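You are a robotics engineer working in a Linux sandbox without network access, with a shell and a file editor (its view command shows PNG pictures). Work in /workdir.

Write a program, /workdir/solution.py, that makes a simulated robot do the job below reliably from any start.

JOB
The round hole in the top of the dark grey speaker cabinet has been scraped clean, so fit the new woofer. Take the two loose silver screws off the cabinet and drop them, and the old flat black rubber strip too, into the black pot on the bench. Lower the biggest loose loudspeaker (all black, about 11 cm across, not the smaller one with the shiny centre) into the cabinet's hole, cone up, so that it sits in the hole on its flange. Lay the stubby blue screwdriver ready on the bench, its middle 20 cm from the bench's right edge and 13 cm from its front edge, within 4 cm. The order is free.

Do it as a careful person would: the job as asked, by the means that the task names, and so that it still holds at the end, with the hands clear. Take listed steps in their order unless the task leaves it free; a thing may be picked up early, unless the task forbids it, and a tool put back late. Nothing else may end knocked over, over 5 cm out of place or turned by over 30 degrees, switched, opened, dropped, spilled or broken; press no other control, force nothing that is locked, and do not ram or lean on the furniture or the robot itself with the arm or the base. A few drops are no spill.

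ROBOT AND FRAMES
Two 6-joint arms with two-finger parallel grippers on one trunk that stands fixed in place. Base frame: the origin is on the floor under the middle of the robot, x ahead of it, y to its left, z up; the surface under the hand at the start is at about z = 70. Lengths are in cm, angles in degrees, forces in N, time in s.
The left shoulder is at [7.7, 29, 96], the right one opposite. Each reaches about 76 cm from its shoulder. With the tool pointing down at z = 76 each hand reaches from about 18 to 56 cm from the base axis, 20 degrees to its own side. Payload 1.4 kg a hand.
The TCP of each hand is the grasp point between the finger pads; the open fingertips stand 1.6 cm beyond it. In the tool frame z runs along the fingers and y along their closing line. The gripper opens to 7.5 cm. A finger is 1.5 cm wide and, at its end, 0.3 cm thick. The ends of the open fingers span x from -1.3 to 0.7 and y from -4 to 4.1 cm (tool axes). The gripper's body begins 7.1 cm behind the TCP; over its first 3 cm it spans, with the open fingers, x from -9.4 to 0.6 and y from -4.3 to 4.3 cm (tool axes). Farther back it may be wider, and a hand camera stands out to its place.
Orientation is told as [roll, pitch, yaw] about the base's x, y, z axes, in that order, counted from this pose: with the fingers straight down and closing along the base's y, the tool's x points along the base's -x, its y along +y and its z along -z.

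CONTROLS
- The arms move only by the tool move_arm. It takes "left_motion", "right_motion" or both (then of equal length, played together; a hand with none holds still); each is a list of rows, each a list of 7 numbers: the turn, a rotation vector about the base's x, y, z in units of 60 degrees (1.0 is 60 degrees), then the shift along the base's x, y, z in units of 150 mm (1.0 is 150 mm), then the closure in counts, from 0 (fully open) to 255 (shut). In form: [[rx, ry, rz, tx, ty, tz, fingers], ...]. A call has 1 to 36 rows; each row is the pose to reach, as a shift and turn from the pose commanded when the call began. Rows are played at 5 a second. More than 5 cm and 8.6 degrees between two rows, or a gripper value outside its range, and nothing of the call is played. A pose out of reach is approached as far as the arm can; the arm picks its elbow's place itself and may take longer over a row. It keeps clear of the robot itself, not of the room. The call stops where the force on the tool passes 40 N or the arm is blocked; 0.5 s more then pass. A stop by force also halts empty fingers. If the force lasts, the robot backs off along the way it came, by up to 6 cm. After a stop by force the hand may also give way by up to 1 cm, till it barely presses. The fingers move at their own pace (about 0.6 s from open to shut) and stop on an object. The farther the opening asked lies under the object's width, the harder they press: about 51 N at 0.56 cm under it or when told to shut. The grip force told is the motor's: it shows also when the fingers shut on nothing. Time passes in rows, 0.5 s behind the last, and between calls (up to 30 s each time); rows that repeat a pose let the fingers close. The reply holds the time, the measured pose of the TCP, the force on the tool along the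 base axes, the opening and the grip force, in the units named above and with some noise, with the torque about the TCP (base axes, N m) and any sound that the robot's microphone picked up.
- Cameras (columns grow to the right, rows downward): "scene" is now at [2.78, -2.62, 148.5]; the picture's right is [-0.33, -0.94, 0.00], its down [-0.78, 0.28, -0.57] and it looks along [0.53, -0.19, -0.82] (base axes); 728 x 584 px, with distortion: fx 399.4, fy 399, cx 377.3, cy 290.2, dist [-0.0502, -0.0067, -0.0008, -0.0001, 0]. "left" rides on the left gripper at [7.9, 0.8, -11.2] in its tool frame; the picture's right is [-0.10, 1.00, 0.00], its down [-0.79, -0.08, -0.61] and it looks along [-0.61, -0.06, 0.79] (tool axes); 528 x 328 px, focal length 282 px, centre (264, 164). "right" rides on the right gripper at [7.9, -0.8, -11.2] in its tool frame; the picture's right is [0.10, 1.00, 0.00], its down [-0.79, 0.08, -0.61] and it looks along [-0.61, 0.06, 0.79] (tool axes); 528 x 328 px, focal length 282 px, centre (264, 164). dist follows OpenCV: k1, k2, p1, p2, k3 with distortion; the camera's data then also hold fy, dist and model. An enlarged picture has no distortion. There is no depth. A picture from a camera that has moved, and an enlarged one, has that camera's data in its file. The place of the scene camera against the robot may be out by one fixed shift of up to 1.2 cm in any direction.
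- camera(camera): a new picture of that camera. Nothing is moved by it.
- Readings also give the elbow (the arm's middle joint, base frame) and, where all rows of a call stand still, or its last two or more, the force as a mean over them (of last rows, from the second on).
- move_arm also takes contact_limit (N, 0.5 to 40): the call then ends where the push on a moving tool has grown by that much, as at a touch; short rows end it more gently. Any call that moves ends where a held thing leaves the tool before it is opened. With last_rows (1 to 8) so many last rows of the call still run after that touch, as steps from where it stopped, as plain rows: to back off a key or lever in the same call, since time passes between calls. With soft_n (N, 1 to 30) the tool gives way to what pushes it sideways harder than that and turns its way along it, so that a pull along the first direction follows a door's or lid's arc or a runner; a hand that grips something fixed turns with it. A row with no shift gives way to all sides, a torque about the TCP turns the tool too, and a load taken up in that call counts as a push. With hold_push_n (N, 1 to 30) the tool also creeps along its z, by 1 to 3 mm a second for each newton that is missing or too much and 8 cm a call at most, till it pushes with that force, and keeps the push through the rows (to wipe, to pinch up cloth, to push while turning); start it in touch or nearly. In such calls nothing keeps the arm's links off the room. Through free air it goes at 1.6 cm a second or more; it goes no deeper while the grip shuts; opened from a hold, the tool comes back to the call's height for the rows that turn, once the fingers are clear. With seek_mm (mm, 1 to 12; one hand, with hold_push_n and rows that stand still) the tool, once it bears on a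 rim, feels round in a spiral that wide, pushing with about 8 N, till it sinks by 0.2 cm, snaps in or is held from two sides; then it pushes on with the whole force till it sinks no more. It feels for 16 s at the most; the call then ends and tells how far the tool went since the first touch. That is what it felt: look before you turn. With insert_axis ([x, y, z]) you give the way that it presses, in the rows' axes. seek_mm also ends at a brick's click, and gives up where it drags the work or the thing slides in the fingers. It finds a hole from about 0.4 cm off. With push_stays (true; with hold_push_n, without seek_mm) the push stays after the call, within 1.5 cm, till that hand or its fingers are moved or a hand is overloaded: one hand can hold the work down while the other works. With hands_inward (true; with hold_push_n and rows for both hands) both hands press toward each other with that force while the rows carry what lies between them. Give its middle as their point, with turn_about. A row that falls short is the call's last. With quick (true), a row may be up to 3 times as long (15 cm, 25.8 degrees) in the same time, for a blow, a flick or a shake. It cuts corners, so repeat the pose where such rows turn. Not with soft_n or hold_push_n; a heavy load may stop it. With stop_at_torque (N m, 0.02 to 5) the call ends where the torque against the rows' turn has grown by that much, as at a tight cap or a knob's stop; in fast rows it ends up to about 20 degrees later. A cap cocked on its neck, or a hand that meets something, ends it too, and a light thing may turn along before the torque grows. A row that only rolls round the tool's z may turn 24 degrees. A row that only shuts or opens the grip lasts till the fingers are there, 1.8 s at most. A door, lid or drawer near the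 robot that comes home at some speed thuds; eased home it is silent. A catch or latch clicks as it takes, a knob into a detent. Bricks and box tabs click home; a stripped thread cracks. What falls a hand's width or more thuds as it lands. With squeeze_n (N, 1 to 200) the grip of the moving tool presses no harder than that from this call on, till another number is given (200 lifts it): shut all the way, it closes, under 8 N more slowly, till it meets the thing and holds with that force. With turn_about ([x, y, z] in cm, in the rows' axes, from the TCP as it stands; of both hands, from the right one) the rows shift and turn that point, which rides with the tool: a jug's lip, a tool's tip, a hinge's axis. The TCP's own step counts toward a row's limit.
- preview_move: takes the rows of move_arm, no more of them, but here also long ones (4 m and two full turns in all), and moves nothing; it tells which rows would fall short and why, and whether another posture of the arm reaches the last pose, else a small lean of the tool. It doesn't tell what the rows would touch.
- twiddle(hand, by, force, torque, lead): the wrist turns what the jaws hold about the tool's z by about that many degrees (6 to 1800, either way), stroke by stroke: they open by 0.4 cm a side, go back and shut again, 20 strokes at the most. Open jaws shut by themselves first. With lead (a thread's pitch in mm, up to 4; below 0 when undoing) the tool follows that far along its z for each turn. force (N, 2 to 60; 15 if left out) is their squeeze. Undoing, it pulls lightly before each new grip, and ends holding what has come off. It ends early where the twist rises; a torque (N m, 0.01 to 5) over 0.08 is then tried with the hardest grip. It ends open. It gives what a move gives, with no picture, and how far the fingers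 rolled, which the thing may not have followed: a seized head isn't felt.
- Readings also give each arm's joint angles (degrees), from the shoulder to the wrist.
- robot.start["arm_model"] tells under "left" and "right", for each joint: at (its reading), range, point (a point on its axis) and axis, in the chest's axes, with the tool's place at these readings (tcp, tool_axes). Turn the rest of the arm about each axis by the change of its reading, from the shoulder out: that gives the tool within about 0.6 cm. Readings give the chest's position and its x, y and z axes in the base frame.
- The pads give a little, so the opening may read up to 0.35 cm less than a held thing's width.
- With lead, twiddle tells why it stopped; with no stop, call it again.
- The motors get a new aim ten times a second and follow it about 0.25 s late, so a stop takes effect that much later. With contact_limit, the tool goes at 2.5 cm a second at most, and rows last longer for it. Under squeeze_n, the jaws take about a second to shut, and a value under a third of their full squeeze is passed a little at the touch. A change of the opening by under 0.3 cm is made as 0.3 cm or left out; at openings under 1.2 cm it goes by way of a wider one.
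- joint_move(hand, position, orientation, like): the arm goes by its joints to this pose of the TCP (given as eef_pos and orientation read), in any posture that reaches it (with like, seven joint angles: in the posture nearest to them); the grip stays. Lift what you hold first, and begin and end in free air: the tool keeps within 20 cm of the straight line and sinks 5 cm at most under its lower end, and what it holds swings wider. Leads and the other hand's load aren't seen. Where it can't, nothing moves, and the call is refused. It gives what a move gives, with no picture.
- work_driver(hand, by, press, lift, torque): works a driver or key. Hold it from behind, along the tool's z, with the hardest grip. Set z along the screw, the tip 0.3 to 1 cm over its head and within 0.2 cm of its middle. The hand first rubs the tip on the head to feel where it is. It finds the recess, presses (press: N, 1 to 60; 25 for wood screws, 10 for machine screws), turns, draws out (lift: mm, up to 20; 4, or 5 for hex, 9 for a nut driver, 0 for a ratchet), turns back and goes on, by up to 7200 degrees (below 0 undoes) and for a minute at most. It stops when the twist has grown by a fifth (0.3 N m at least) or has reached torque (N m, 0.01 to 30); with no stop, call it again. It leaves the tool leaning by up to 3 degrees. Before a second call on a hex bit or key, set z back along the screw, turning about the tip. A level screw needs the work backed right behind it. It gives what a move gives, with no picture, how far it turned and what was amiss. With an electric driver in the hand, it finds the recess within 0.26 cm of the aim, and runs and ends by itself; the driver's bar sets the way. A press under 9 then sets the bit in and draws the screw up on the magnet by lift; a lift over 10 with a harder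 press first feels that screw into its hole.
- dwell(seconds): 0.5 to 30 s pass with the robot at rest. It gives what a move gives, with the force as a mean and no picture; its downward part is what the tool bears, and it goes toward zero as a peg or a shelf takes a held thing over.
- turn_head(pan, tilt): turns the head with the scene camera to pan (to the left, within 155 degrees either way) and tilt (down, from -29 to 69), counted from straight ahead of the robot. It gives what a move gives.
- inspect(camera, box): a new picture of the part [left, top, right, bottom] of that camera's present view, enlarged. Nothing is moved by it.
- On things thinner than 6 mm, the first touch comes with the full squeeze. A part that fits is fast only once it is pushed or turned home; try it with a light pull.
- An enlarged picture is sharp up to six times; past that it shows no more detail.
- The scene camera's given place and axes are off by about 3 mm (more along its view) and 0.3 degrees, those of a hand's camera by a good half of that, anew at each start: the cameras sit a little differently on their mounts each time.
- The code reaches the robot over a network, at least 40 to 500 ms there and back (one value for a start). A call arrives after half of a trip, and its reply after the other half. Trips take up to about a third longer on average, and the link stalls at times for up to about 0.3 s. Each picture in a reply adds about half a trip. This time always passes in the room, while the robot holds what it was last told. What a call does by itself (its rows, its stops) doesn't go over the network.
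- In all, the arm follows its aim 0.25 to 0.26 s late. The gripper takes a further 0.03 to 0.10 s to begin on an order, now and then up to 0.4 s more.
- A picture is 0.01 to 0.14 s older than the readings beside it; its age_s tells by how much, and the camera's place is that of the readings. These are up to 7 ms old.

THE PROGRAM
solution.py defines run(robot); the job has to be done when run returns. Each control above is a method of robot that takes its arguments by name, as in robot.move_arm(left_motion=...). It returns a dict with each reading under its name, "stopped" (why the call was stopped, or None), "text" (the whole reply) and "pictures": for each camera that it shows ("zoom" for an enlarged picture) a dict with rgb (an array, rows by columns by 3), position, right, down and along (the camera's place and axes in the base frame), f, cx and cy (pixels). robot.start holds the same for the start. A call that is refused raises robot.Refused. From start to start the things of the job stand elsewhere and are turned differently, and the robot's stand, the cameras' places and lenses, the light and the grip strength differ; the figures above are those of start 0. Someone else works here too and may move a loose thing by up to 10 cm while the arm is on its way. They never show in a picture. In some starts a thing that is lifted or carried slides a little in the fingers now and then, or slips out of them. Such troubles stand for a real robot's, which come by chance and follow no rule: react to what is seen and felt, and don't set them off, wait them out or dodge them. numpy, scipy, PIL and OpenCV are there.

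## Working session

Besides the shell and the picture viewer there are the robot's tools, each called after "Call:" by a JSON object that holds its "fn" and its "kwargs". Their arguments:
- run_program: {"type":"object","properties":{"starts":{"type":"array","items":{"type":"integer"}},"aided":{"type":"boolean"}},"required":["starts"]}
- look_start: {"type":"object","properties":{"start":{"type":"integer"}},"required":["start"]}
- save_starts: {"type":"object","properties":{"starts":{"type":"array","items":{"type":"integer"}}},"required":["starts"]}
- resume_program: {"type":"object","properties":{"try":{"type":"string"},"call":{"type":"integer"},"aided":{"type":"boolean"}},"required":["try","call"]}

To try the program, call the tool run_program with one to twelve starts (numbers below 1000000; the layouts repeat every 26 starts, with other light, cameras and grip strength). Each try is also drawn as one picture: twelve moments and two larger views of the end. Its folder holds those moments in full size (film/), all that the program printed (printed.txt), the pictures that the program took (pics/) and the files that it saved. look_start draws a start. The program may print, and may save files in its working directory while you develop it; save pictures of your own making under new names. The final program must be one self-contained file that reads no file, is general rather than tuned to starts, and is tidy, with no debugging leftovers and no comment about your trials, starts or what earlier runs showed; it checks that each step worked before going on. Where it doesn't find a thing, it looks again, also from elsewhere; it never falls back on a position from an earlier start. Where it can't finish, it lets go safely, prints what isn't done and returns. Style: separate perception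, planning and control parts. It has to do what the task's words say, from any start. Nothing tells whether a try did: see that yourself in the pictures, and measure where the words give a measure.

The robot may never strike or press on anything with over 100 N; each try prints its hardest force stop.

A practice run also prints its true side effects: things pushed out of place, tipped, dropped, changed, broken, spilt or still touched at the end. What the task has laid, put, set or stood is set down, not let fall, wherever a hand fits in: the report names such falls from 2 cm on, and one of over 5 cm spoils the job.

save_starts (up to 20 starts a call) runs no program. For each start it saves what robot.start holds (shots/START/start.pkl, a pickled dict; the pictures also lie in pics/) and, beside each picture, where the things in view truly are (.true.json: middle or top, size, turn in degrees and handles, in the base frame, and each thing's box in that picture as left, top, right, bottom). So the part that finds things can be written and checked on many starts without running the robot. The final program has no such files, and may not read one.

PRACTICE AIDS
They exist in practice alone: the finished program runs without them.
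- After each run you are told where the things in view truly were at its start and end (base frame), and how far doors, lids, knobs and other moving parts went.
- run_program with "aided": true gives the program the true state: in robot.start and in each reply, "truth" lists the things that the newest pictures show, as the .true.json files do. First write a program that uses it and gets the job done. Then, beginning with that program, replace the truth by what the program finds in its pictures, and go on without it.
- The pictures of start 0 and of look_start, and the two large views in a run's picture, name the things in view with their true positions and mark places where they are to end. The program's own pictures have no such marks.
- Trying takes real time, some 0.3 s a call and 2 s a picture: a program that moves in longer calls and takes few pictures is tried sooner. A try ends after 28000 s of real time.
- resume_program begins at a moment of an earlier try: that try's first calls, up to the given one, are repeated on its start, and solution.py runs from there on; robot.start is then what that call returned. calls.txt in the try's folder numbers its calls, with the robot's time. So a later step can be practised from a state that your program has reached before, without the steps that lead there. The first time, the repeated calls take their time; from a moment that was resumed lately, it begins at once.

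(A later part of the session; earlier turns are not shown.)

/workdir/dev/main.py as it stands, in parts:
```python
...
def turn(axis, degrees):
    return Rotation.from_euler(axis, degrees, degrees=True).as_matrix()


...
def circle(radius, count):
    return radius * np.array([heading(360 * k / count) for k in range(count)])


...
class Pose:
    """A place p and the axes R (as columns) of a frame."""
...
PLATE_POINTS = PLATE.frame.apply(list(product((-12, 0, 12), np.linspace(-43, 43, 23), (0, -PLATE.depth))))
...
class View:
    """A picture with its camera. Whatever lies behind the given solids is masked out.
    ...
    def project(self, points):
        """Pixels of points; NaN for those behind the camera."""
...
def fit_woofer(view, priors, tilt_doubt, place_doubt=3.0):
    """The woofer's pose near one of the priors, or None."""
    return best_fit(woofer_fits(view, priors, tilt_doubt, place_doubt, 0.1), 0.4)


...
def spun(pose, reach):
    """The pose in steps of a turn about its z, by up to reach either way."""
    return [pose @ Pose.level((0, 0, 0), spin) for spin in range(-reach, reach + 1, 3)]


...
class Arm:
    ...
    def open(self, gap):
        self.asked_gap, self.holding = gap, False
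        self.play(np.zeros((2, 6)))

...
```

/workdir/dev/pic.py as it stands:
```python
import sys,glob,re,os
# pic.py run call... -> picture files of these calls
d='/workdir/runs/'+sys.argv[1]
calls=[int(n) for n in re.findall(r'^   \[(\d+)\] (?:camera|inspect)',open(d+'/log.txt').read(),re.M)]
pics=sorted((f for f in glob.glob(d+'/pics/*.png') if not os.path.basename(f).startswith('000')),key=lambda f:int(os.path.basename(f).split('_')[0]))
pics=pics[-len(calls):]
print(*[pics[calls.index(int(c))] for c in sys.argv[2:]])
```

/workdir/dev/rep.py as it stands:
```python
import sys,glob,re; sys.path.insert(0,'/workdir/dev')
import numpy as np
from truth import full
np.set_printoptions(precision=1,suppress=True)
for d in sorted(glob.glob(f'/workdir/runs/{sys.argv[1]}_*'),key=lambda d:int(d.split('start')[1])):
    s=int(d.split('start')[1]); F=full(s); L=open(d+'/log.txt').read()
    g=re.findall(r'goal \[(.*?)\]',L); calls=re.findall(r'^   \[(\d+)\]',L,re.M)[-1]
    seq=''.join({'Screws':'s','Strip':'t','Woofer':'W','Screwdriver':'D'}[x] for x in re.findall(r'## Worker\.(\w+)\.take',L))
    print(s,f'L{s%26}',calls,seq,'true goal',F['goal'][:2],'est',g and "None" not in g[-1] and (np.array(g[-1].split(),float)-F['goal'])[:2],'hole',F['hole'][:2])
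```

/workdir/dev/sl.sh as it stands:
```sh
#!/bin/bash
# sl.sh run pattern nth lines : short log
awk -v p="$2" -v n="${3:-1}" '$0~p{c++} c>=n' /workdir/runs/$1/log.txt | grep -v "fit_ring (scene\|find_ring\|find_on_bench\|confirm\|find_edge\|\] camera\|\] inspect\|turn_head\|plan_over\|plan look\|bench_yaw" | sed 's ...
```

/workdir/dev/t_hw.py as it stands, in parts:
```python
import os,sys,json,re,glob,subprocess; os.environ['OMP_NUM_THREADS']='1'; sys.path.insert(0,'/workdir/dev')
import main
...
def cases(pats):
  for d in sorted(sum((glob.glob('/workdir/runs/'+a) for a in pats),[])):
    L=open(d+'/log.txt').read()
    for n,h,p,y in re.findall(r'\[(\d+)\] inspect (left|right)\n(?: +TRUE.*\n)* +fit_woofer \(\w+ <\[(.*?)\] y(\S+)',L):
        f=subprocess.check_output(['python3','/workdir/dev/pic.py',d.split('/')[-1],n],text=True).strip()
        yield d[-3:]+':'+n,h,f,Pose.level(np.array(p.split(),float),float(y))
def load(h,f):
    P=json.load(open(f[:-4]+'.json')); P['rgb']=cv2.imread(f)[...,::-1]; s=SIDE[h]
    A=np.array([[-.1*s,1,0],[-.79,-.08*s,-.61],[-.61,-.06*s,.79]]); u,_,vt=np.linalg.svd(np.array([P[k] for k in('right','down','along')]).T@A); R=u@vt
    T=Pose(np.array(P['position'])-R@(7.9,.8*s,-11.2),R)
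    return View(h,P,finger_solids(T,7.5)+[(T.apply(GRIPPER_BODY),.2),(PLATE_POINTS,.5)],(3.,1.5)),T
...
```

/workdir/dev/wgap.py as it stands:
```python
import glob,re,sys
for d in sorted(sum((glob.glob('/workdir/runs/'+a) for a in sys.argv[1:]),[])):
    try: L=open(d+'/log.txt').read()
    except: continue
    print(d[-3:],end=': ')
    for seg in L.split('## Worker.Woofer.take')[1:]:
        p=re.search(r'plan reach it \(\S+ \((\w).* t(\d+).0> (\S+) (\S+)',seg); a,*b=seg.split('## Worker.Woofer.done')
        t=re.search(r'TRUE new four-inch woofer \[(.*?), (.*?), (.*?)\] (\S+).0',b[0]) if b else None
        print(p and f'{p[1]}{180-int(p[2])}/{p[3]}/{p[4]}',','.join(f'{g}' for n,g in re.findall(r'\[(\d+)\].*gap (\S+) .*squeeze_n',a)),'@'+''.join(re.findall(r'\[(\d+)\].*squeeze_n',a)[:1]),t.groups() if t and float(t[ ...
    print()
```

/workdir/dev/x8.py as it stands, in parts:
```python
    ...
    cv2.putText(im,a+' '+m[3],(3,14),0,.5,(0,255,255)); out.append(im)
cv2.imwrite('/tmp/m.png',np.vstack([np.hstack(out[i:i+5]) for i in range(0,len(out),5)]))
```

Call:
{"fn": "run_program", "kwargs": {"starts": [312,313,314,315,316,317,318,319,320,321,322,323], "aided": true}}

```text
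start 312: the program ran to its end; ended at 392 s after 173 calls; force stops 0; side effects: none; picture: runs/052_start312/film.png
truly, at the start (base frame, cm): black rubber strip middle [35.0, 5.2, 70.1], turned -161.0 degrees; new four-inch woofer middle [30.4, -7.2, 72.4], turned 78.0 degrees; round woofer hole top [63.8, -8.7, 82.3], turned -54.0 degrees; stubby screwdriver middle [41.0, -18.2, 71.6], turned -98.0 degrees; repair bench top top [56.5, 34.8, 70.0], turned -90.0 degrees; low black pot middle [50.0, 16.3, 74.3], turned 85.0 degrees; pink repair ticket middle [54.0, -3.8, 70.1], its own corners [[55.1, -0.2, 70.0], [50.3, -3.8, 70.0], [52.9, -7.4, 70.0], [57.7, -3.9, 70.0]], 100% lying open; subwoofer cabinet middle [65.7, -7.3, 80.8], turned -54.0 degrees; right bench drawer middle [37.5, 18.0, 59.7], slid to 0.0 (shut 0.0, open 28.0)
truly, at the end (base frame, cm): black rubber strip middle [50.3, 15.5, 70.5], turned 177.0 degrees; new four-inch woofer middle [63.5, -8.4, 84.8], turned 143.0 degrees; stubby screwdriver middle [33.0, -7.6, 71.6], turned -102.0 degrees; repair bench top top [56.5, 34.8, 70.0], turned -90.0 degrees
truly, parts that move: right bench drawer slides from 0 (shut) to 280 (open) mm: 0 at the start, 0 to 0 on the way, 0 at the end; radio volume knob turns from 0 (shut) to 270 (open) degrees: 0 at the start, 0 to 0 on the way, 0 at the end; radio tuning knob turns from 0 (shut) to 270 (open) degrees: 0 at the start, 0 to 0 on the way, 0 at the end; radio tone knob turns from 0 (shut) to 270 (open) degrees: 0 at the start, 0 to 0 on the way, 0 at the end

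start 313: the program ran to its end; ended at 403 s after 173 calls; force stops 0; side effects: none; picture: runs/052_start313/film.png
truly, at the start (base frame, cm): black rubber strip middle [33.1, 24.3, 70.1], turned -108.0 degrees; new four-inch woofer middle [22.8, -3.0, 72.4], turned 20.0 degrees; stubby screwdriver middle [35.6, -20.9, 71.6], turned -45.0 degrees; repair bench top top [51.5, 34.8, 70.0], turned -90.0 degrees; low black pot middle [42.9, 26.1, 74.3], turned -29.0 degrees; pink repair ticket middle [49.0, -3.8, 70.1], its own corners [[50.1, -0.2, 70.0], [45.3, -3.7, 70.0], [47.9, -7.4, 70.0], [52.7, -3.9, 70.0]], 100% lying open; subwoofer cabinet middle [60.7, -7.3, 80.8], turned -54.0 degrees; amplifier board middle [55.6, 29.7, 76.6], turned -90.0 degrees
truly, at the end (base frame, cm): black rubber strip middle [43.3, 26.0, 71.1], turned -7.0 degrees; old screw middle [44.8, 26.0, 70.7], turned -84.0 degrees; old screw middle [46.0, 26.2, 70.6], turned -3.0 degrees; new four-inch woofer middle [58.4, -8.9, 84.8], turned 69.0 degrees; stubby screwdriver middle [29.2, -7.4, 71.6], turned -89.0 degrees; repair bench top top [51.5, 34.8, 70.0], turned -90.0 degrees
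truly, parts that move: radio volume knob turns from 0 (shut) to 270 (open) degrees: 0 at the start, 0 to 0 on the way, 0 at the end; radio tuning knob turns from 0 (shut) to 270 (open) degrees: 0 at the start, 0 to 0 on the way, 0 at the end; radio tone knob turns from 0 (shut) to 270 (open) degrees: 0 at the start, 0 to 0 on the way, 0 at the end

start 314: the program ran to its end; ended at 767 s after 275 calls; force stops 0; side effects: none; picture: runs/052_start314/film.png
truly, at the start (base frame, cm): black rubber strip middle [31.9, -1.7, 70.1], turned 88.0 degrees; black pot top [52.3, -16.0, 70.4], turned 13.0 degrees; old screw middle [45.5, -41.0, 87.6], turned -135.0 degrees; new four-inch woofer middle [27.7, -22.8, 72.4], turned 159.0 degrees; stubby screwdriver middle [19.1, -38.5, 71.6], turned -93.0 degrees; repair bench top top [68.1, -11.8, 70.0], turned -135.0 degrees; subwoofer cabinet middle [44.8, -48.1, 80.8], turned -99.0 degrees; pink repair ticket middle [39.0, -37.3, 70.1], its own corners [[42.4, -35.6, 70.0], [36.4, -34.6, 70.0], [35.7, -39.1, 70.0], [41.6, -40.0, 70.0]], 100% lying open; black flat screwdriver middle [39.4, -64.3, 72.9], turned -128.0 degrees; red speaker wire middle [54.0, -39.2, 72.3]; black speaker wire middle [54.3, -38.9, 72.4]
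truly, at the end (base frame, cm): black rubber strip middle [52.7, -16.1, 70.5], turned 15.0 degrees; new four-inch woofer middle [42.3, -47.3, 84.8], turned -178.0 degrees; stubby screwdriver middle [22.0, -26.4, 71.6], turned -112.0 degrees; repair bench top top [68.1, -11.8, 70.0], turned -135.0 degrees; subwoofer cabinet middle [44.8, -48.1, 80.8], turned -99.0 degrees; black flat screwdriver middle [39.4, -64.3, 72.9], turned -128.0 degrees; pink repair ticket middle [39.0, -37.3, 70.1], its own corners [[42.4, -35.6, 70.0], [36.4, -34.6, 70.0], [35.7, -39.1, 70.0], [41.6, -40.0, 70.0]], 100% lying open
truly, parts that move: iron heat dial turns from 0 (shut) to 240 (open) degrees: 140 at the start, 140 to 140 on the way, 140 at the end; radio volume knob turns from 0 (shut) to 270 (open) degrees: 0 at the start, 0 to 0 on the way, 0 at the end; right bench drawer slides from 0 (shut) to 280 (open) mm: 0 at the start, 0 to 0 on the way, 0 at the end; radio tuning knob turns from 0 (shut) to 270 (open) degrees: 0 at the start, 0 to 0 on the way, 0 at the end; iron socket switch turns from -12 (shut) to 12 (open) degrees: -12 at the start, -12 to -12 on the way, -12 at the end
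woofer: the right arm was stopped: stopped in row 1 (right hand): the held thing left the tool; the commanded pose is now the measured one

start 315: the program ran to its end; ended at 412 s after 167 calls; force stops 0; side effects: none; picture: runs/052_start315/film.png
truly, at the start (base frame, cm): black rubber strip middle [35.5, 23.3, 70.1], turned -100.0 degrees; black pot top [47.4, 21.1, 70.4], turned 16.0 degrees; new four-inch woofer middle [28.2, -9.6, 72.4], turned -65.0 degrees; round woofer hole top [63.8, -3.7, 82.3], turned -54.0 degrees; stubby screwdriver middle [40.9, -13.9, 71.6], turned 98.0 degrees; repair bench top top [56.5, 39.8, 70.0], turned -90.0 degrees; low black pot middle [47.4, 21.1, 74.3], turned 16.0 degrees; pink repair ticket middle [54.0, 1.2, 70.1], its own corners [[55.1, 4.8, 70.0], [50.3, 1.2, 70.0], [52.9, -2.4, 70.0], [57.7, 1.1, 70.0]], 100% lying open; iron socket switch middle [22.2, -5.0, 61.1], turned to -12.0 degrees (shut -12.0, open 12.0); terminal tag middle [61.4, 26.8, 75.1], turned -40.0 degrees; subwoofer cabinet middle [65.7, -2.3, 80.8], turned -54.0 degrees; right bench drawer middle [37.5, 23.0, 59.7], slid to 0.0 (shut 0.0, open 28.0); amplifier board middle [60.6, 34.7, 76.6], turned -90.0 degrees
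truly, at the end (base frame, cm): black rubber strip middle [47.8, 21.4, 70.5], turned 173.0 degrees; old screw middle [51.1, 22.7, 70.6], turned -115.0 degrees; old screw middle [48.3, 19.4, 70.6], turned 42.0 degrees; new four-inch woofer middle [63.3, -3.7, 84.8], turned -19.0 degrees; stubby screwdriver middle [34.7, -2.9, 71.6], turned 103.0 degrees; repair bench top top [56.5, 39.8, 70.0], turned -90.0 degrees
truly, parts that move: iron socket switch turns from -12 (shut) to 12 (open) degrees: -12 at the start, -12 to -12 on the way, -12 at the end; right bench drawer slides from 0 (shut) to 280 (open) mm: 0 at the start, 0 to 0 on the way, 0 at the end; radio volume knob turns from 0 (shut) to 270 (open) degrees: 0 at the start, 0 to 0 on the way, 0 at the end; radio tuning knob turns from 0 (shut) to 270 (open) degrees: 0 at the start, 0 to 0 on the way, 0 at the end; radio tone knob turns from 0 (shut) to 270 (open) degrees: 0 at the start, 0 to 0 on the way, 0 at the end

start 316: the program ran to its end; ended at 510 s after 193 calls; force stops 0; side effects: none; picture: runs/052_start316/film.png
truly, at the start (base frame, cm): black rubber strip middle [28.3, 14.1, 70.1], turned 75.0 degrees; new four-inch woofer middle [41.4, -0.1, 72.4], turned 154.0 degrees; round woofer hole top [68.8, -3.7, 82.3], turned -54.0 degrees; stubby screwdriver middle [45.9, -14.3, 71.6], turned -91.0 degrees; repair bench top top [61.5, 39.8, 70.0], turned -90.0 degrees; low black pot middle [47.5, 15.9, 74.3], turned 123.0 degrees; iron socket switch middle [27.2, -5.0, 61.1], turned to -12.0 degrees (shut -12.0, open 12.0); right bench drawer middle [42.5, 23.0, 59.7], slid to 0.0 (shut 0.0, open 28.0)
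truly, at the end (base frame, cm): black rubber strip middle [48.0, 16.0, 70.5], turned -10.0 degrees; new four-inch woofer middle [68.4, -4.0, 84.8], turned 85.0 degrees; stubby screwdriver middle [41.1, -2.9, 71.6], turned -60.0 degrees; repair bench top top [61.5, 39.8, 70.0], turned -90.0 degrees
truly, parts that move: iron socket switch turns from -12 (shut) to 12 (open) degrees: -12 at the start, -12 to -12 on the way, -12 at the end; right bench drawer slides from 0 (shut) to 280 (open) mm: 0 at the start, 0 to 0 on the way, 0 at the end; radio volume knob turns from 0 (shut) to 270 (open) degrees: 0 at the start, 0 to 0 on the way, 0 at the end; radio tuning knob turns from 0 (shut) to 270 (open) degrees: 0 at the start, 0 to 0 on the way, 0 at the end; radio tone knob turns from 0 (shut) to 270 (open) degrees: 0 at the start, 0 to 0 on the way, 0 at the end; lighter key slides from 0 (shut) to 4 (open) mm: -0 at the start, -0 to -0 on the way, -0 at the end
woofer: the left arm was stopped: stopped in row 4 (left hand): the held thing left the tool; the commanded pose is now the measured one
woofer: the fingers shut to 0.0 cm

start 317: the program ran to its end; ended at 428 s after 162 calls; force stops 0; side effects: none; picture: runs/052_start317/film.png
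truly, at the start (base frame, cm): black rubber strip middle [37.6, 14.6, 70.1], turned 142.0 degrees; new four-inch woofer middle [31.9, -3.1, 72.4], turned -124.0 degrees; stubby screwdriver middle [47.2, -13.4, 71.6], turned -63.0 degrees; repair bench top top [61.5, 39.8, 70.0], turned -90.0 degrees; iron socket switch middle [27.2, -5.0, 61.1], turned to -12.0 degrees (shut -12.0, open 12.0); low black pot middle [52.9, 28.0, 74.3], turned 67.0 degrees
truly, at the end (base frame, cm): black rubber strip middle [53.3, 28.6, 71.1], turned -170.0 degrees; new four-inch woofer middle [68.4, -3.6, 84.8], turned -99.0 degrees; stubby screwdriver middle [38.7, -2.0, 71.6], turned -42.0 degrees; repair bench top top [61.5, 39.8, 70.0], turned -90.0 degrees
truly, parts that move: iron socket switch turns from -12 (shut) to 12 (open) degrees: -12 at the start, -12 to -12 on the way, -12 at the end; radio volume knob turns from 0 (shut) to 270 (open) degrees: 0 at the start, 0 to 0 on the way, 0 at the end; radio tuning knob turns from 0 (shut) to 270 (open) degrees: 0 at the start, 0 to 0 on the way, 0 at the end; radio tone knob turns from 0 (shut) to 270 (open) degrees: 0 at the start, 0 to 0 on the way, 0 at the end; right bench drawer slides from 0 (shut) to 280 (open) mm: 0 at the start, 0 to 0 on the way, 0 at the end
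screw: the cabinet is not where it was

start 318: the program ran to its end; ended at 1293 s after 421 calls; force stops 3, the hardest at 40 N; side effects: cabinet tipped; cabinet on the floor; red lead on the floor; black lead on the floor; cabinet was pushed out of place; picture: runs/052_start318/film.png
truly, at the start (base frame, cm): black rubber strip middle [28.2, 12.8, 70.1], turned -51.0 degrees; black pot top [47.7, 26.8, 70.4], turned 158.0 degrees; new four-inch woofer middle [38.5, 9.6, 72.4], turned 93.0 degrees; round woofer hole top [68.8, 1.3, 82.3], turned -54.0 degrees; stubby screwdriver middle [48.9, -8.8, 71.6], turned -50.0 degrees; repair bench top top [61.5, 44.8, 70.0], turned -90.0 degrees; low black pot middle [47.7, 26.8, 74.3], turned 158.0 degrees; iron socket switch middle [27.2, 0.0, 61.1], turned to -12.0 degrees (shut -12.0, open 12.0); right bench drawer middle [42.5, 28.0, 59.7], slid to 0.0 (shut 0.0, open 28.0); terminal tag middle [66.4, 31.8, 75.1], turned -40.0 degrees; pink repair ticket middle [59.0, 6.2, 70.1], its own corners [[60.1, 9.8, 70.0], [55.3, 6.2, 70.0], [57.9, 2.6, 70.0], [62.8, 6.1, 70.0]], 100% lying open; amplifier board middle [65.6, 39.7, 76.6], turned -90.0 degrees
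truly, at the end (base frame, cm): black rubber strip middle [50.1, 26.5, 70.5], turned 4.0 degrees; new four-inch woofer middle [30.8, -38.6, 17.3], turned -144.0 degrees; stubby screwdriver middle [51.1, -9.6, 71.6], turned -8.0 degrees; repair bench top top [61.5, 44.8, 70.0], turned -90.0 degrees
truly, parts that move: iron socket switch turns from -12 (shut) to 12 (open) degrees: -12 at the start, -12 to -12 on the way, -12 at the end; right bench drawer slides from 0 (shut) to 280 (open) mm: 0 at the start, 0 to 0 on the way, 0 at the end; radio volume knob turns from 0 (shut) to 270 (open) degrees: 0 at the start, 0 to 0 on the way, 0 at the end; radio tuning knob turns from 0 (shut) to 270 (open) degrees: 0 at the start, 0 to 0 on the way, 0 at the end; radio tone knob turns from 0 (shut) to 270 (open) degrees: 0 at the start, 0 to 0 on the way, 0 at the end; lighter key slides from 0 (shut) to 4 (open) mm: -0 at the start, -0 to -0 on the way, -0 at the end
strip: the left arm was stopped: stopped in row 1 (left hand): the force on the tool passed its limit at 40 N (the readings are from after the stop); the commanded pose is now the measured one
strip: the fingers shut to 0.0 cm
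woofer: it does not go down into the hole
woofer: it does not go down into the hole
woofer: it does not go down into the hole
woofer: can't find the cabinet and the woofer
screwdriver: can't find the screwdriver
woofer: can't find the cabinet and the woofer
screwdriver: can't find the screwdriver
CUT

start 319: the program ran to its end; ended at 532 s after 233 calls; force stops 0; side effects: none; picture: runs/052_start319/film.png
truly, at the start (base frame, cm): black rubber strip middle [22.7, 11.7, 70.1], turned -10.0 degrees; black pot top [37.7, 17.5, 70.4], turned 36.0 degrees; new four-inch woofer middle [28.0, -6.1, 72.4], turned -91.0 degrees; round woofer hole top [58.8, -8.7, 82.3], turned -54.0 degrees; stubby screwdriver middle [38.5, -18.1, 71.6], turned -27.0 degrees; repair bench top top [51.5, 34.8, 70.0], turned -90.0 degrees; low black pot middle [37.7, 17.5, 74.3], turned 36.0 degrees; pink repair ticket middle [49.0, -3.8, 70.1], its own corners [[50.1, -0.2, 70.0], [45.3, -3.8, 70.0], [47.9, -7.4, 70.0], [52.7, -3.9, 70.0]], 100% lying open; subwoofer cabinet middle [60.7, -7.3, 80.8], turned -54.0 degrees; terminal tag middle [56.4, 21.8, 75.1], turned -40.0 degrees; amplifier board middle [55.6, 29.7, 76.6], turned -90.0 degrees; three-inch woofer middle [59.9, 24.4, 76.7], turned -78.0 degrees
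truly, at the end (base frame, cm): black rubber strip middle [39.6, 17.4, 73.4], turned -18.0 degrees; black pot top [37.7, 17.5, 70.4], turned 36.0 degrees; old screw middle [39.8, 17.6, 70.6], turned -91.0 degrees; old screw middle [40.9, 16.9, 70.6], turned -158.0 degrees; new four-inch woofer middle [58.5, -8.5, 84.8], turned -42.0 degrees; stubby screwdriver middle [28.9, -7.2, 71.6], turned 67.0 degrees; repair bench top top [51.5, 34.8, 70.0], turned -90.0 degrees
truly, parts that move: radio volume knob turns from 0 (shut) to 270 (open) degrees: 0 at the start, 0 to 0 on the way, 0 at the end; radio tuning knob turns from 0 (shut) to 270 (open) degrees: 0 at the start, 0 to 0 on the way, 0 at the end; right bench drawer slides from 0 (shut) to 280 (open) mm: 0 at the start, 0 to 0 on the way, 0 at the end; radio mode slider slides from 0 (shut) to 12 (open) mm: 0 at the start, 0 to 0 on the way, 0 at the end; radio tone knob turns from 0 (shut) to 270 (open) degrees: 0 at the start, 0 to 0 on the way, 0 at the end
strip: the left arm was stopped: stopped in row 1 (left hand): the held thing left the tool; the commanded pose is now the measured one
woofer: the fingers shut to 0.0 cm

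start 320: the program ran to its end; ended at 368 s after 150 calls; force stops 0; side effects: none; picture: runs/052_start320/film.png
truly, at the start (base frame, cm): black rubber strip middle [30.6, 18.1, 70.1], turned 1.0 degrees; new four-inch woofer middle [33.1, -2.9, 72.4], turned -45.0 degrees; round woofer hole top [68.8, -3.7, 82.3], turned -54.0 degrees; stubby screwdriver middle [49.2, -13.0, 71.6], turned 25.0 degrees; repair bench top top [61.5, 39.8, 70.0], turned -90.0 degrees; low black pot middle [46.7, 29.3, 74.3], turned 10.0 degrees; iron socket switch middle [27.2, -5.0, 61.1], turned to -12.0 degrees (shut -12.0, open 12.0); right bench drawer middle [42.5, 23.0, 59.7], slid to 0.0 (shut 0.0, open 28.0)
truly, at the end (base frame, cm): black rubber strip middle [47.3, 29.6, 71.4], turned 4.0 degrees; old screw middle [49.6, 29.6, 71.1], turned -69.0 degrees; new four-inch woofer middle [68.4, -3.5, 84.8], turned -15.0 degrees; stubby screwdriver middle [39.4, -2.0, 71.6], turned 28.0 degrees; repair bench top top [61.5, 39.8, 70.0], turned -90.0 degrees
truly, parts that move: iron socket switch turns from -12 (shut) to 12 (open) degrees: -12 at the start, -12 to -12 on the way, -12 at the end; right bench drawer slides from 0 (shut) to 280 (open) mm: 0 at the start, 0 to 0 on the way, 0 at the end; radio volume knob turns from 0 (shut) to 270 (open) degrees: 0 at the start, 0 to 0 on the way, 0 at the end; radio tuning knob turns from 0 (shut) to 270 (open) degrees: 0 at the start, 0 to 0 on the way, 0 at the end; radio tone knob turns from 0 (shut) to 270 (open) degrees: 0 at the start, 0 to 0 on the way, 0 at the end; radio mode slider slides from 0 (shut) to 12 (open) mm: 0 at the start, 0 to 0 on the way, 0 at the end

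start 321: the program ran to its end; ended at 497 s after 201 calls; force stops 0; side effects: none; picture: runs/052_start321/film.png
truly, at the start (base frame, cm): black rubber strip middle [37.2, 11.3, 70.1], turned -154.0 degrees; new four-inch woofer middle [37.1, -3.2, 72.4], turned -176.0 degrees; round woofer hole top [63.8, -8.7, 82.3], turned -54.0 degrees; stubby screwdriver middle [39.7, -17.4, 71.6], turned 99.0 degrees; repair bench top top [56.5, 34.8, 70.0], turned -90.0 degrees; low black pot middle [46.6, 21.3, 74.3], turned -173.0 degrees; terminal tag middle [61.4, 21.8, 75.1], turned -40.0 degrees; amplifier board middle [60.6, 29.7, 76.6], turned -90.0 degrees; pink repair ticket middle [54.0, -3.8, 70.1], its own corners [[55.1, -0.2, 70.0], [50.3, -3.8, 70.0], [52.9, -7.4, 70.0], [57.7, -3.9, 70.0]], 100% lying open; right bench drawer middle [37.5, 18.0, 59.7], slid to 0.0 (shut 0.0, open 28.0); three-inch woofer middle [64.9, 24.4, 76.7], turned -78.0 degrees; radio volume knob middle [59.1, 41.0, 80.6], turned to 0.0 degrees (shut 0.0, open 270.0)
truly, at the end (base frame, cm): black rubber strip middle [47.0, 21.8, 70.7], turned -2.0 degrees; old screw middle [48.0, 21.0, 71.1], turned 13.0 degrees; new four-inch woofer middle [63.5, -9.0, 84.8], turned -172.0 degrees; stubby screwdriver middle [34.9, -6.0, 71.6], turned 74.0 degrees; repair bench top top [56.5, 34.8, 70.0], turned -90.0 degrees
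truly, parts that move: right bench drawer slides from 0 (shut) to 280 (open) mm: 0 at the start, 0 to 0 on the way, 0 at the end; radio volume knob turns from 0 (shut) to 270 (open) degrees: 0 at the start, 0 to 0 on the way, 0 at the end; radio tuning knob turns from 0 (shut) to 270 (open) degrees: 0 at the start, 0 to 0 on the way, 0 at the end; radio tone knob turns from 0 (shut) to 270 (open) degrees: 0 at the start, 0 to 0 on the way, 0 at the end; iron socket switch turns from -12 (shut) to 12 (open) degrees: -12 at the start, -12 to -12 on the way, -12 at the end
screwdriver: the fingers shut to 0.0 cm

start 322: the program ran to its end; ended at 450 s after 181 calls; force stops 0; side effects: none; picture: runs/052_start322/film.png
truly, at the start (base frame, cm): black rubber strip middle [41.8, 10.2, 70.1], turned -11.0 degrees; new four-inch woofer middle [43.6, -3.3, 72.4], turned 57.0 degrees; round woofer hole top [68.8, -8.7, 82.3], turned -54.0 degrees; stubby screwdriver middle [47.8, -19.7, 71.6], turned 109.0 degrees; low black pot middle [50.4, 23.3, 74.3], turned 105.0 degrees; iron socket switch middle [27.2, -10.0, 61.1], turned to -12.0 degrees (shut -12.0, open 12.0); right bench drawer middle [42.5, 18.0, 59.7], slid to 0.0 (shut 0.0, open 28.0); pink repair ticket middle [59.0, -3.8, 70.1], its own corners [[60.1, -0.2, 70.0], [55.3, -3.8, 70.0], [57.9, -7.4, 70.0], [62.7, -3.9, 70.0]], 100% lying open
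truly, at the end (base frame, cm): black rubber strip middle [50.9, 23.3, 70.9], turned -4.0 degrees; old screw middle [52.4, 22.0, 70.6], turned -36.0 degrees; old screw middle [52.3, 24.3, 70.7], turned -52.0 degrees; new four-inch woofer middle [68.4, -8.9, 84.8], turned -1.0 degrees; stubby screwdriver middle [39.1, -6.5, 71.6], turned 102.0 degrees; repair bench top top [61.5, 34.8, 70.0], turned -90.0 degrees
truly, parts that move: iron socket switch turns from -12 (shut) to 12 (open) degrees: -12 at the start, -12 to -12 on the way, -12 at the end; right bench drawer slides from 0 (shut) to 280 (open) mm: 0 at the start, 0 to 0 on the way, 0 at the end; radio volume knob turns from 0 (shut) to 270 (open) degrees: 0 at the start, 0 to 0 on the way, 0 at the end; radio tuning knob turns from 0 (shut) to 270 (open) degrees: 0 at the start, 0 to 0 on the way, 0 at the end; radio tone knob turns from 0 (shut) to 270 (open) degrees: 0 at the start, 0 to 0 on the way, 0 at the end; lighter key slides from 0 (shut) to 4 (open) mm: -0 at the start, -0 to -0 on the way, -0 at the end
woofer: the fingers shut to 0.0 cm

start 323: the program ran to its end; ended at 367 s after 151 calls; force stops 0; side effects: none; picture: runs/052_start323/film.png
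truly, at the start (base frame, cm): black rubber strip middle [38.3, 21.2, 70.1], turned -88.0 degrees; new four-inch woofer middle [34.0, -12.2, 72.4], turned 89.0 degrees; round woofer hole top [68.8, -3.7, 82.3], turned -54.0 degrees; stubby screwdriver middle [47.2, -12.6, 71.6], turned 28.0 degrees; repair bench top top [61.5, 39.8, 70.0], turned -90.0 degrees; low black pot middle [47.2, 23.3, 74.3], turned 35.0 degrees; iron socket switch middle [27.2, -5.0, 61.1], turned to -12.0 degrees (shut -12.0, open 12.0); pink repair ticket middle [59.0, 1.2, 70.1], its own corners [[60.1, 4.8, 70.0], [55.3, 1.2, 70.0], [57.9, -2.4, 70.0], [62.7, 1.1, 70.0]], 100% lying open
truly, at the end (base frame, cm): black rubber strip middle [47.5, 23.4, 70.5], turned -3.0 degrees; new four-inch woofer middle [68.7, -3.3, 84.8], turned 147.0 degrees; stubby screwdriver middle [39.4, -2.6, 71.6], turned 20.0 degrees; repair bench top top [61.5, 39.8, 70.0], turned -90.0 degrees
truly, parts that move: iron socket switch turns from -12 (shut) to 12 (open) degrees: -12 at the start, -12 to -12 on the way, -12 at the end; right bench drawer slides from 0 (shut) to 280 (open) mm: 0 at the start, 0 to 0 on the way, 0 at the end; radio volume knob turns from 0 (shut) to 270 (open) degrees: 0 at the start, 0 to 0 on the way, 0 at the end; radio tuning knob turns from 0 (shut) to 270 (open) degrees: 0 at the start, 0 to 0 on the way, 0 at the end; lighter key slides from 0 (shut) to 4 (open) mm: -0 at the start, -0 to -0 on the way, -0 at the end; radio tone knob turns from 0 (shut) to 270 (open) degrees: 0 at the start, 0 to 0 on the way, 0 at the end
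```

```bash
cd /workdir; python dev/rep.py 052 | cut -d' ' -f1-4 | tr '\n' ';'; echo; grep -n "find_ring (scene HOLE\|fit_ring (scene.* 5.50\|TRUE subw" runs/052_start318/log.txt | sed 's/  */ /g; s/.*->//' | head -18 | tr '\n' ' '; echo; bash dev/sl.sh 052_start318 "Woofer.put" 1 24 170
```

```text
312 L0 173 sstWD;313 L1 173 sstWD;314 L2 275 sstWWDD;315 L3 167 sstWD;316 L4 193 sstWWWD;317 L5 162 ssstWD;318 L6 421 sstttW;319 L7 233 ssttWWD;320 L8 150 sstWD;321 L9 201 sstWDD;322 L10 181 sstWWD;323 L11 151 sstWD;
 <[68.15 1.97 86.9 ] y0 t1.1>  <[68.15 1.97 86.9 ] y0 t1.1>  <[68.35 1.89 86.6 ] y0 t0.8>  <[68.15 1.97 86.9 ] y0 t1.1>  <[68.15 1.97 86.9 ] y0 t1.1>  <[68.32 1.88 86.63] y-0 t0.8>  <[68.15 1.97 86.9 ] y0 t1.1>  <[68.15 1.97 86.9 ] y0 t1.1>  <[68.31 1.88 86.63] y-0 t0.8>  <[68.15 1.97 86.9 ] y0 t1.1>  <[68.15 1.97 86.9 ] y0 t1.1>  <[68.31 1.88 86.63] y-0 t0.8>  <[68.15 1.98 86.9 ] y0 t1.1>  <[68.15 1.98 86.9 ] y0 t1.1>  <[68.32 1.88 86.63] y-0 t0.8>  <[68.15 1.97 86.9 ] y0 t1.1>  <[68.15 1.97 86.9 ] y0 t1.1>  <[68.32 1.88 86.63] y-0 t0.8> 
## Woofer.put
 plan seat it from this grasp (3.14 <[62.98 5.94 87.96] y-155 t92.0>)
 plan show it to the camera (1.85 <[62.98 5.94 102.96] y-155 t92.0>)
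 [144] l 36r [26.41 -8.25 15.43] -> [63.25 5.62 100.2] az-66/87 F [-6.8, 1.2, -4.3] gap 0.2 
 TRUE black rubber strip [50.1, 26.5, 70.5] 4.0 0
 TRUE new four-inch woofer [68.5, 1.2, 95.2] 129.0 11
 TRUE low black pot [49.7, 26.6, 74.3] 165.0 0
 fit_woofer (scene <[68.51 1.5 99.52] y144 t7.5>) -> <[67.76 3.85 100.23] y167 t5.7>
 plan seat it from this grasp (4.20 <[62.09 3.92 87.81] y-155 t92.0>)
 plan show it to the camera (1.85 <[62.09 3.92 102.81] y-155 t92.0>)
 [146] l 7r [-1.25 -1.91 2.76] -> [62.55 3.62 101.19] az-65/87 F [14.4, -2.2, -8.0] gap 0.2 
 TRUE new four-inch woofer [67.8, -0.7, 95.9] 129.0 10
 fit_woofer (scene <[68.75 1.54 100.69] y167 t7.1>) -> None
 fit_woofer (scene <[68.5 4.91 101.03] y-158 t7.1>) -> None
 fit_woofer (scene <[67.02 -1.38 100.55] y132 t7.1>) -> <[67.78 0.95 100.01] y155 t5.2>
 [148] l 11r [0.59 0.82 -4.76] -> [62.57 4.16 97.89] az-65/88 F [-6.8, 0.2, -3.9] gap 0.2 
 [149] l 3r [0.46 0.06 -0.2] -> [62.85 4.18 97.93] az-65/88 F [-7.1, 0.5, -2.9] gap 0.2 
 [150] l 11r [0.28 0.05 -3.69] -> [62.96 4.21 94.09] az-65/88 F [-1.3, -0.4, -4.9] gap 0.2 
 [151] l 9r [0.07 0.15 -2.89] -> [63.06 4.3 92.21] az-65/89 F [-5.7, 0.7, -2.1] gap 0.2 
 [152] l 3r [0.03 0.06 -0.78] -> [63.08 4.34 92.07] az-65/89 F [-5.4, 0.2, -0.6] gap 0.2 
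 [153] l 10r [0. 0.18 -3.06] -> [63.11 4.4 91.49] az-66/91 F [-6.5, -0.3, 1.1] gap 0.18 
 [154] l 5r [-0.11 0.09 -1.98] -> [63.19 4.4 91.35] az-66/91 F [-1.9, -1.7, 3.6] gap 0.18 
 !! Woofer.put it does not go down into the hole
 [155] l 10r [0.01 -0. 8.54] -> [62.99 4.88 92.29] az-64/85 F [1.7, -1.2, -9.0] gap 0.18 
```

View /workdir/runs/052_start318/film.png

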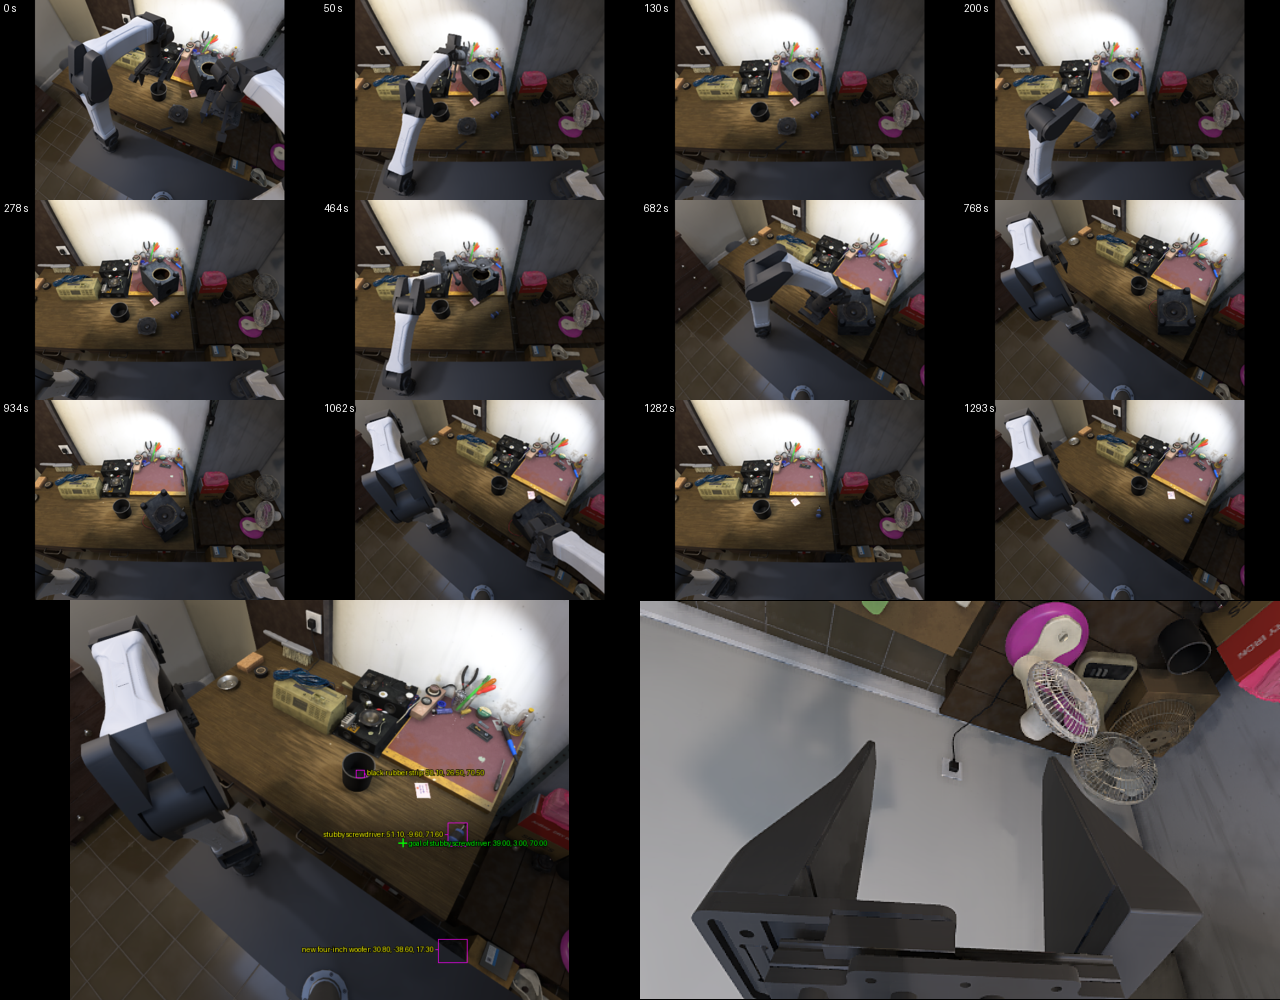

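```bash
cd /workdir; bash dev/sl.sh 052_start318 "Woofer.put" 2 70 150 | grep -v "None$" | sed 's/new four-inch //; s/ gap / g/' | head -52; cat > /tmp/a.py <<'E'
import sys; sys.path.insert(0,'/workdir/dev')
from t_hw import *
def sc(f):
    P=json.load(open(f[:-4]+'.json')); P['rgb']=cv2.imread(f)[...,::-1]; return View('scene',P,[(PLATE_POINTS,1.)],(.3,.7))
out=[]
for n,p in((145,(68.51,1.5,99.52)),(147,(67.02,-1.38,100.55))):
    v=sc(subprocess.check_output(['python3','/workdir/dev/pic.py','052_start318',str(n)],text=True).strip())
    pr=Pose(np.array(p),turn('yz',(7,-66))); im=v.rgb[...,::-1].copy(); im=(255*(im/255)**.7).astype(np.uint8)
    es=main.eyelet_spots
    def spy(*a):
        r=es(*a)
        for q,s in zip(v.project(r[0]),r[1]): cv2.circle(im,tuple(q.astype(int)),1,(0,255,0),-1); cv2.putText(im,f'{s:.2f}'[2:],tuple(q.astype(int)+8),0,.4,(0,255,0))
        return r
    main.eyelet_spots=spy; w=fit_woofer(v,spun(pr,45),2,.7); main.eyelet_spots=es
    print(w and (w.p,w.tilt,w.yaw)); out.append(im)
cv2.imwrite('/tmp/m.png',np.hstack(out))
E
python /tmp/a.py
```

```text
 !! Woofer.put it does not go down into the hole
 [155] l 10r [0.01 -0. 8.54] -> [62.99 4.88 92.29] az-64/85 F [1.7, -1.2, -9.0] g0.18 
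 [156] l 7r [0.08 -0.46 4.24] -> [63.58 4.49 95.82] az-65/88 F [1.9, -0.8, -8.3] g0.18 
 [157] l 4r [-0.29 -0.09 1.77] -> [63.37 4.4 97.64] az-66/91 F [-1.0, 0.3, -7.6] g0.18 
## Woofer.put
 plan seat it from this grasp (2.72 <[62.45 5. 87.9] y-155 t92.0>)
 plan show it to the camera (1.85 <[62.45 5. 102.9] y-155 t92.0>)
 [158] l 8r [-0.74 1.02 5.23] -> [62.88 4.98 103.4] az-65/89 F [2.6, -0.6, -7.3] g0.18 
 TRUE woofer [68.7, 0.3, 98.2] 132.0 8
 [160] l 17r [-0.4 -0.71 -7.57] -> [61.97 4.75 98.17] az-65/88 F [-0.8, -0.3, -3.1] g0.18 
 [161] l 4r [0.37 -0.1 -0.85] -> [62.14 4.73 96.77] az-65/88 F [-5.0, 0.6, -4.0] g0.18 
 [162] l 10r [0.5 -0.11 -3.19] -> [62.53 4.67 93.65] az-65/88 F [-7.3, 1.8, -2.4] g0.18 
 [163] l 9r [0.1 0.44 -3.16] -> [62.6 4.86 91.1] az-65/89 F [-7.8, 1.6, -1.6] g0.18 
 [164] l 3r [-0.09 -0.13 -0.55] -> [62.59 4.77 91.09] az-65/89 F [0.9, 0.4, -2.6] g0.18 
 [165] l 9r [0.12 0.48 -2.58] -> [62.44 5.04 90.73] az-66/91 F [-1.8, 0.4, 0.8] g0.18 
 [166] l 5r [-0.14 -0.22 -1.88] -> [62.44 4.93 90.56] az-66/91 F [-7.4, 1.6, 4.7] g0.18 
 !! Woofer.put it does not go down into the hole
 [167] l 10r [-0. 0. 8.39] -> [62.63 5.04 92.26] az-64/85 F [5.7, -0.1, -8.8] g0.18 
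 [168] l 7r [-0.07 0.07 3.69] -> [62.84 5.1 95.43] az-65/88 F [-8.3, 0.0, -4.5] g0.18 
 [169] l 4r [-0.33 -0.26 1.54] -> [62.66 4.8 96.9] az-66/90 F [6.2, -1.2, -10.0] g0.18 
## Woofer.put
 plan seat it from this grasp (2.72 <[62.45 5. 87.9] y-155 t92.0>)
 plan show it to the camera (1.85 <[62.45 5. 102.9] y-155 t92.0>)
 [170] l 9r [-0.01 0.33 6.21] -> [62.74 5. 103.11] az-65/88 F [-1.4, 0.4, -7.8] g0.18 
 TRUE woofer [68.5, 0.4, 97.9] 132.0 9
 [172] l 16r [-0.22 -0.63 -7.29] -> [62.25 4.61 98.61] az-65/89 F [-5.4, 1.5, -1.5] g0.18 
 [173] l 4r [0.29 0.09 -1.18] -> [62.31 4.68 96.66] az-65/88 F [-6.6, 0.2, -3.1] g0.18 
 [174] l 9r [0.26 -0.06 -3.2] -> [62.49 4.65 93.65] az-65/88 F [-6.9, 1.0, -2.1] g0.18 
 [175] l 9r [0.17 0.45 -3.1] -> [62.52 4.91 91.08] az-65/89 F [-7.0, 1.2, -1.7] g0.18 
 [176] l 3r [-0.05 -0.19 -0.42] -> [62.49 4.82 91.04] az-65/89 F [-8.6, 1.5, -0.2] g0.18 
 [177] l 9r [0.04 0.37 -2.74] -> [62.28 5.08 90.64] az-67/91 F [-12.7, 2.7, 5.0] g0.18 
 [178] l 5r [0.03 -0.25 -1.71] -> [62.23 4.8 90.54] az-67/91 F [-3.2, 2.1, 2.7] g0.18 
 !! Woofer.put it does not go down into the hole
## Step.let_go
## Woofer.set_down
 plan set it down (11.33 <[40. 5. 74.8] y-42 t0.0>)
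 [179] l 36r [-26.73 4.71 -5.62] -> [35.76 8.41 86.54] az-74/79 F [0.0, -4.8, 7.6] g0.33 
 [180] l 20r [-0.32 0.93 -8.45] -> [34.83 8.63 86.37] az-83/87 F [-0.7, -0.3, 3.5] g0.22 stopped in row 17 (left hand): the force on the tool passe
 !! Woofer.set_down the left arm was stopped: stopped in row 17 (left hand): the force on the tool passed its limit at 40 N (the readings are from aft
## Woofer.set_down
 plan set it down (11.33 <[40. 5. 74.8] y-42 t0.0>)
 [181] l 12r [0.56 0.68 -1.28] -> [35.65 8.52 86.4] az-74/79 F [1.2, -3.0, 3.3] g0.24 
 [182] l 20r [-0.35 0.84 -8.54] -> [34.76 8.59 86.37] az-82/86 F [-1.3, -0.9, 5.6] g0.2 stopped in row 17 (left hand): the force on the tool passed
 !! Woofer.set_down the left arm was stopped: stopped in row 17 (left hand): the force on the tool passed its limit at 40 N (the readings are from aft
## Woofer.set_down
 plan set it down (11.33 <[40. 5. 74.8] y-42 t0.0>)
 [183] l 12r [0.57 0.76 -1.51] -> [35.24 8.38 86.55] az-77/81 F [0.2, -0.2, 0.0] g0.0 stopped in row 9 (left hand): the held thing left the tool; t
 !! Woofer.set_down it slipped out of the fingers
## Woofer.done
 [184] l 36r [-20.18 43.76 17.71] -> [15.47 52.19 103.47] az69/23 F [1.7, 0.4, -1.8] g0.0 
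(array([68.81,  1.72, 96.9 ]), 8.582938555764578, -90.63792207496587)
(array([67.79, -0.2 , 97.83]), 10.070977568618996, -95.32432317074645)
```

View /tmp/m.png

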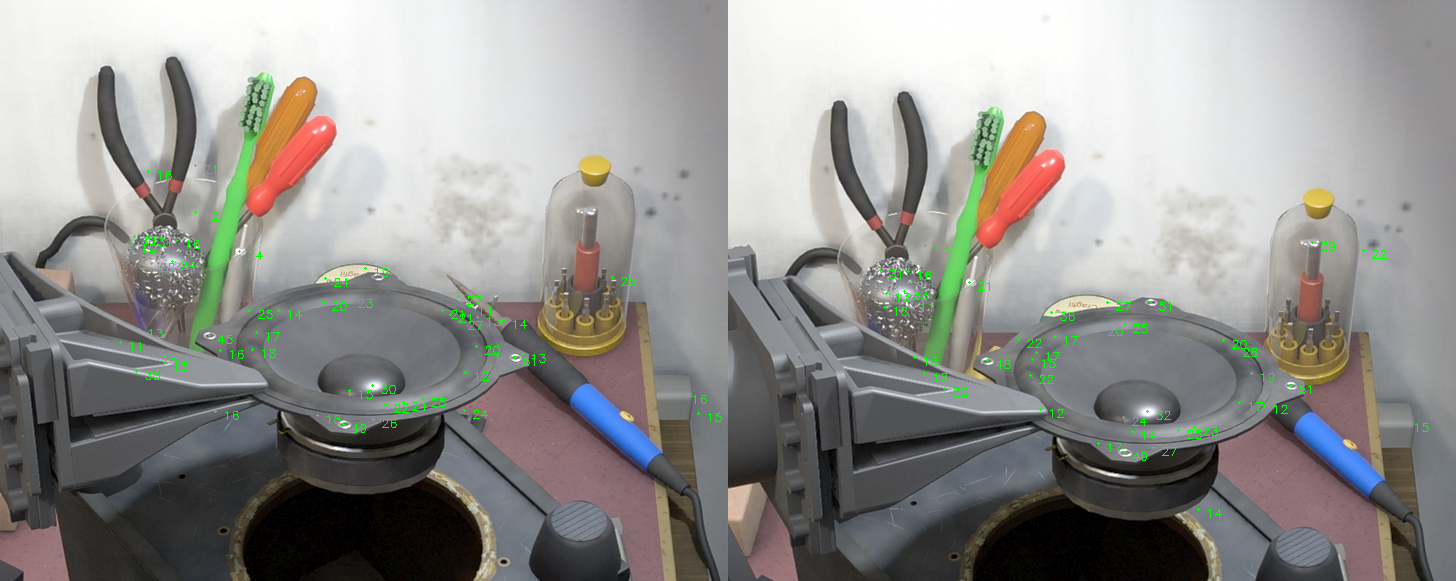

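```bash
cd /workdir; grep -B8 -m1 "Woofer.take" runs/052_start318/log.txt | grep "fit_woofer\|TRUE"; bash dev/sl.sh 052_start318 "Woofer.take" 1 16 130; python dev/wgap.py "052*"; for s in 314 316 319 322; do grep "fit_woofer (\(left\|right\).* 3.00" runs/052_start$s/log.txt | grep -v " y0 t0.0> 3" | sed "s/  */ /g; s/fit_woofer/$s/"; done
```

```text
## Woofer.take
 plan reach it (8.60 (left <[-6.39 0.08 0.06] y-120 t105.0> -30 -90 [0. 0. 1.]))
 [135] l 2r [0. 0. 0.] -> [15.29 51.74 104.47] az67/23 F [-0.8, -0.8, -2.3] gap 7.46 
 [136] l 23r [15.55 -31.97 -18.36] -> [31.11 20. 86.56] az-72/44 F [0.5, 1.1, 1.7] gap 7.46 
 TRUE low black pot [47.3, 26.8, 74.3] 159.0 0
 fit_woofer (left <[38.32 10.11 74.8] y-42 t0.0> 3.00) -> <[39.62 8.94 74.15] y-45 t3.3>
 [138] l 2r [0. 0. 0.] -> [32.3 20.88 85.97] az-66/43 F [1.1, 0.8, 0.1] gap 2.97 
 [139] l 23r [4.37 -2.76 -11.44] -> [35.3 17.33 74.94] az-72/75 F [-1.4, -0.7, 1.6] gap 2.97 
 [140] l 9r [1.11 -2.75 -0.85] -> [36.17 14.46 74.23] az-73/76 F [-1.0, 1.4, 3.0] gap 2.97 
 [141] l 2r [0. 0. 0.] -> [36.17 14.34 74.78] az-74/77 F [-0.6, -1.0, 2.8] gap 1.5 
 [142] l 5r [0.25 -0.85 1.11] -> [36.33 13.74 76.19] az-74/79 F [0.0, 2.1, 0.3] gap 0.26 squeeze_n
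 [143] l 21r [0.16 0. 13.36] -> [36.67 13.78 86.27] az-70/72 F [3.1, -0.1, -8.1] gap 0.2 
## Woofer.put
 plan seat it from this grasp (3.14 <[62.98 5.94 87.96] y-155 t92.0>)
 plan show it to the camera (1.85 <[62.98 5.94 102.96] y-155 t92.0>)
 [144] l 36r [26.41 -8.25 15.43] -> [63.25 5.62 100.2] az-66/87 F [-6.8, 1.2, -4.3] gap 0.2 
312: l55/30/-90 0.31 @110  | 
313: l65/0/-90 0.2 @110  | 
314: r50/60/-90  @ ('27.7', '-22.9', '72.4', '159.0') | r50/60/-90 0.17 @121  | 
315: l70/10/-90 0.16 @107  | 
316: l50/20/90 0.0 @112 ('42.8', '-2.4', '72.4', '126.0') | l50/-20/-90 0.0 @133 ('37.8', '-2.4', '72.4', '128.0') | r55/10/90 0.18 @150  | 
317: l70/-10/-90 0.2 @122  | 
318: l75/-30/-90 0.26 @142  | 
319: l50/20/-90 0.0 @154 ('26.6', '-8.6', '72.4', '-101.0') | l60/30/-90 0.19 @171  | 
320: l70/0/-90 0.2 @106  | 
321: l70/-40/-90 0.18 @114  | 
322: l65/20/-90 0.0 @118 ('36.1', '2.5', '72.4', '27.0') | r70/10/90 0.19 @137  | 
323: l70/30/-90 0.2 @111  | 
 314 (right <[ 26.82 -21.74 74.8 ] y24 t0.0> 3.00) -> <[ 26.55 -22.17 74.56] y21 t2.0>
 314 (right <[ 26.79 -21.89 74.8 ] y23 t0.0> 3.00) -> <[ 26.49 -22.28 74.55] y21 t2.0>
 316 (left <[40.77 0.75 74.8 ] y19 t0.0> 3.00) -> <[41.44 -0.5 74.95] y17 t0.4>
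 316 (left <[42.15 -1.52 74.8 ] y-9 t0.0> 3.00) -> <[42.53 -3.07 74.99] y-10 t0.5>
 316 (right <[37.17 -1.54 74.8 ] y-7 t0.0> 3.00) -> <[37.87 -1.25 75.56] y-5 t2.7>
 319 (left <[28.12 -6.82 74.8 ] y-46 t0.0> 3.00) -> <[27.95 -7.31 75.29] y-47 t2.9>
 319 (left <[26.67 -9.32 74.8 ] y34 t0.0> 3.00) -> <[26.47 -9.66 75.36] y32 t2.7>
 322 (left <[43.77 -2.76 74.8 ] y12 t0.0> 3.00) -> <[43.36 -3.46 74.72] y9 t2.1>
 322 (right <[36.31 3.03 74.8 ] y-18 t0.0> 3.00) -> <[36.08 1.93 73.63] y-19 t3.2>
```

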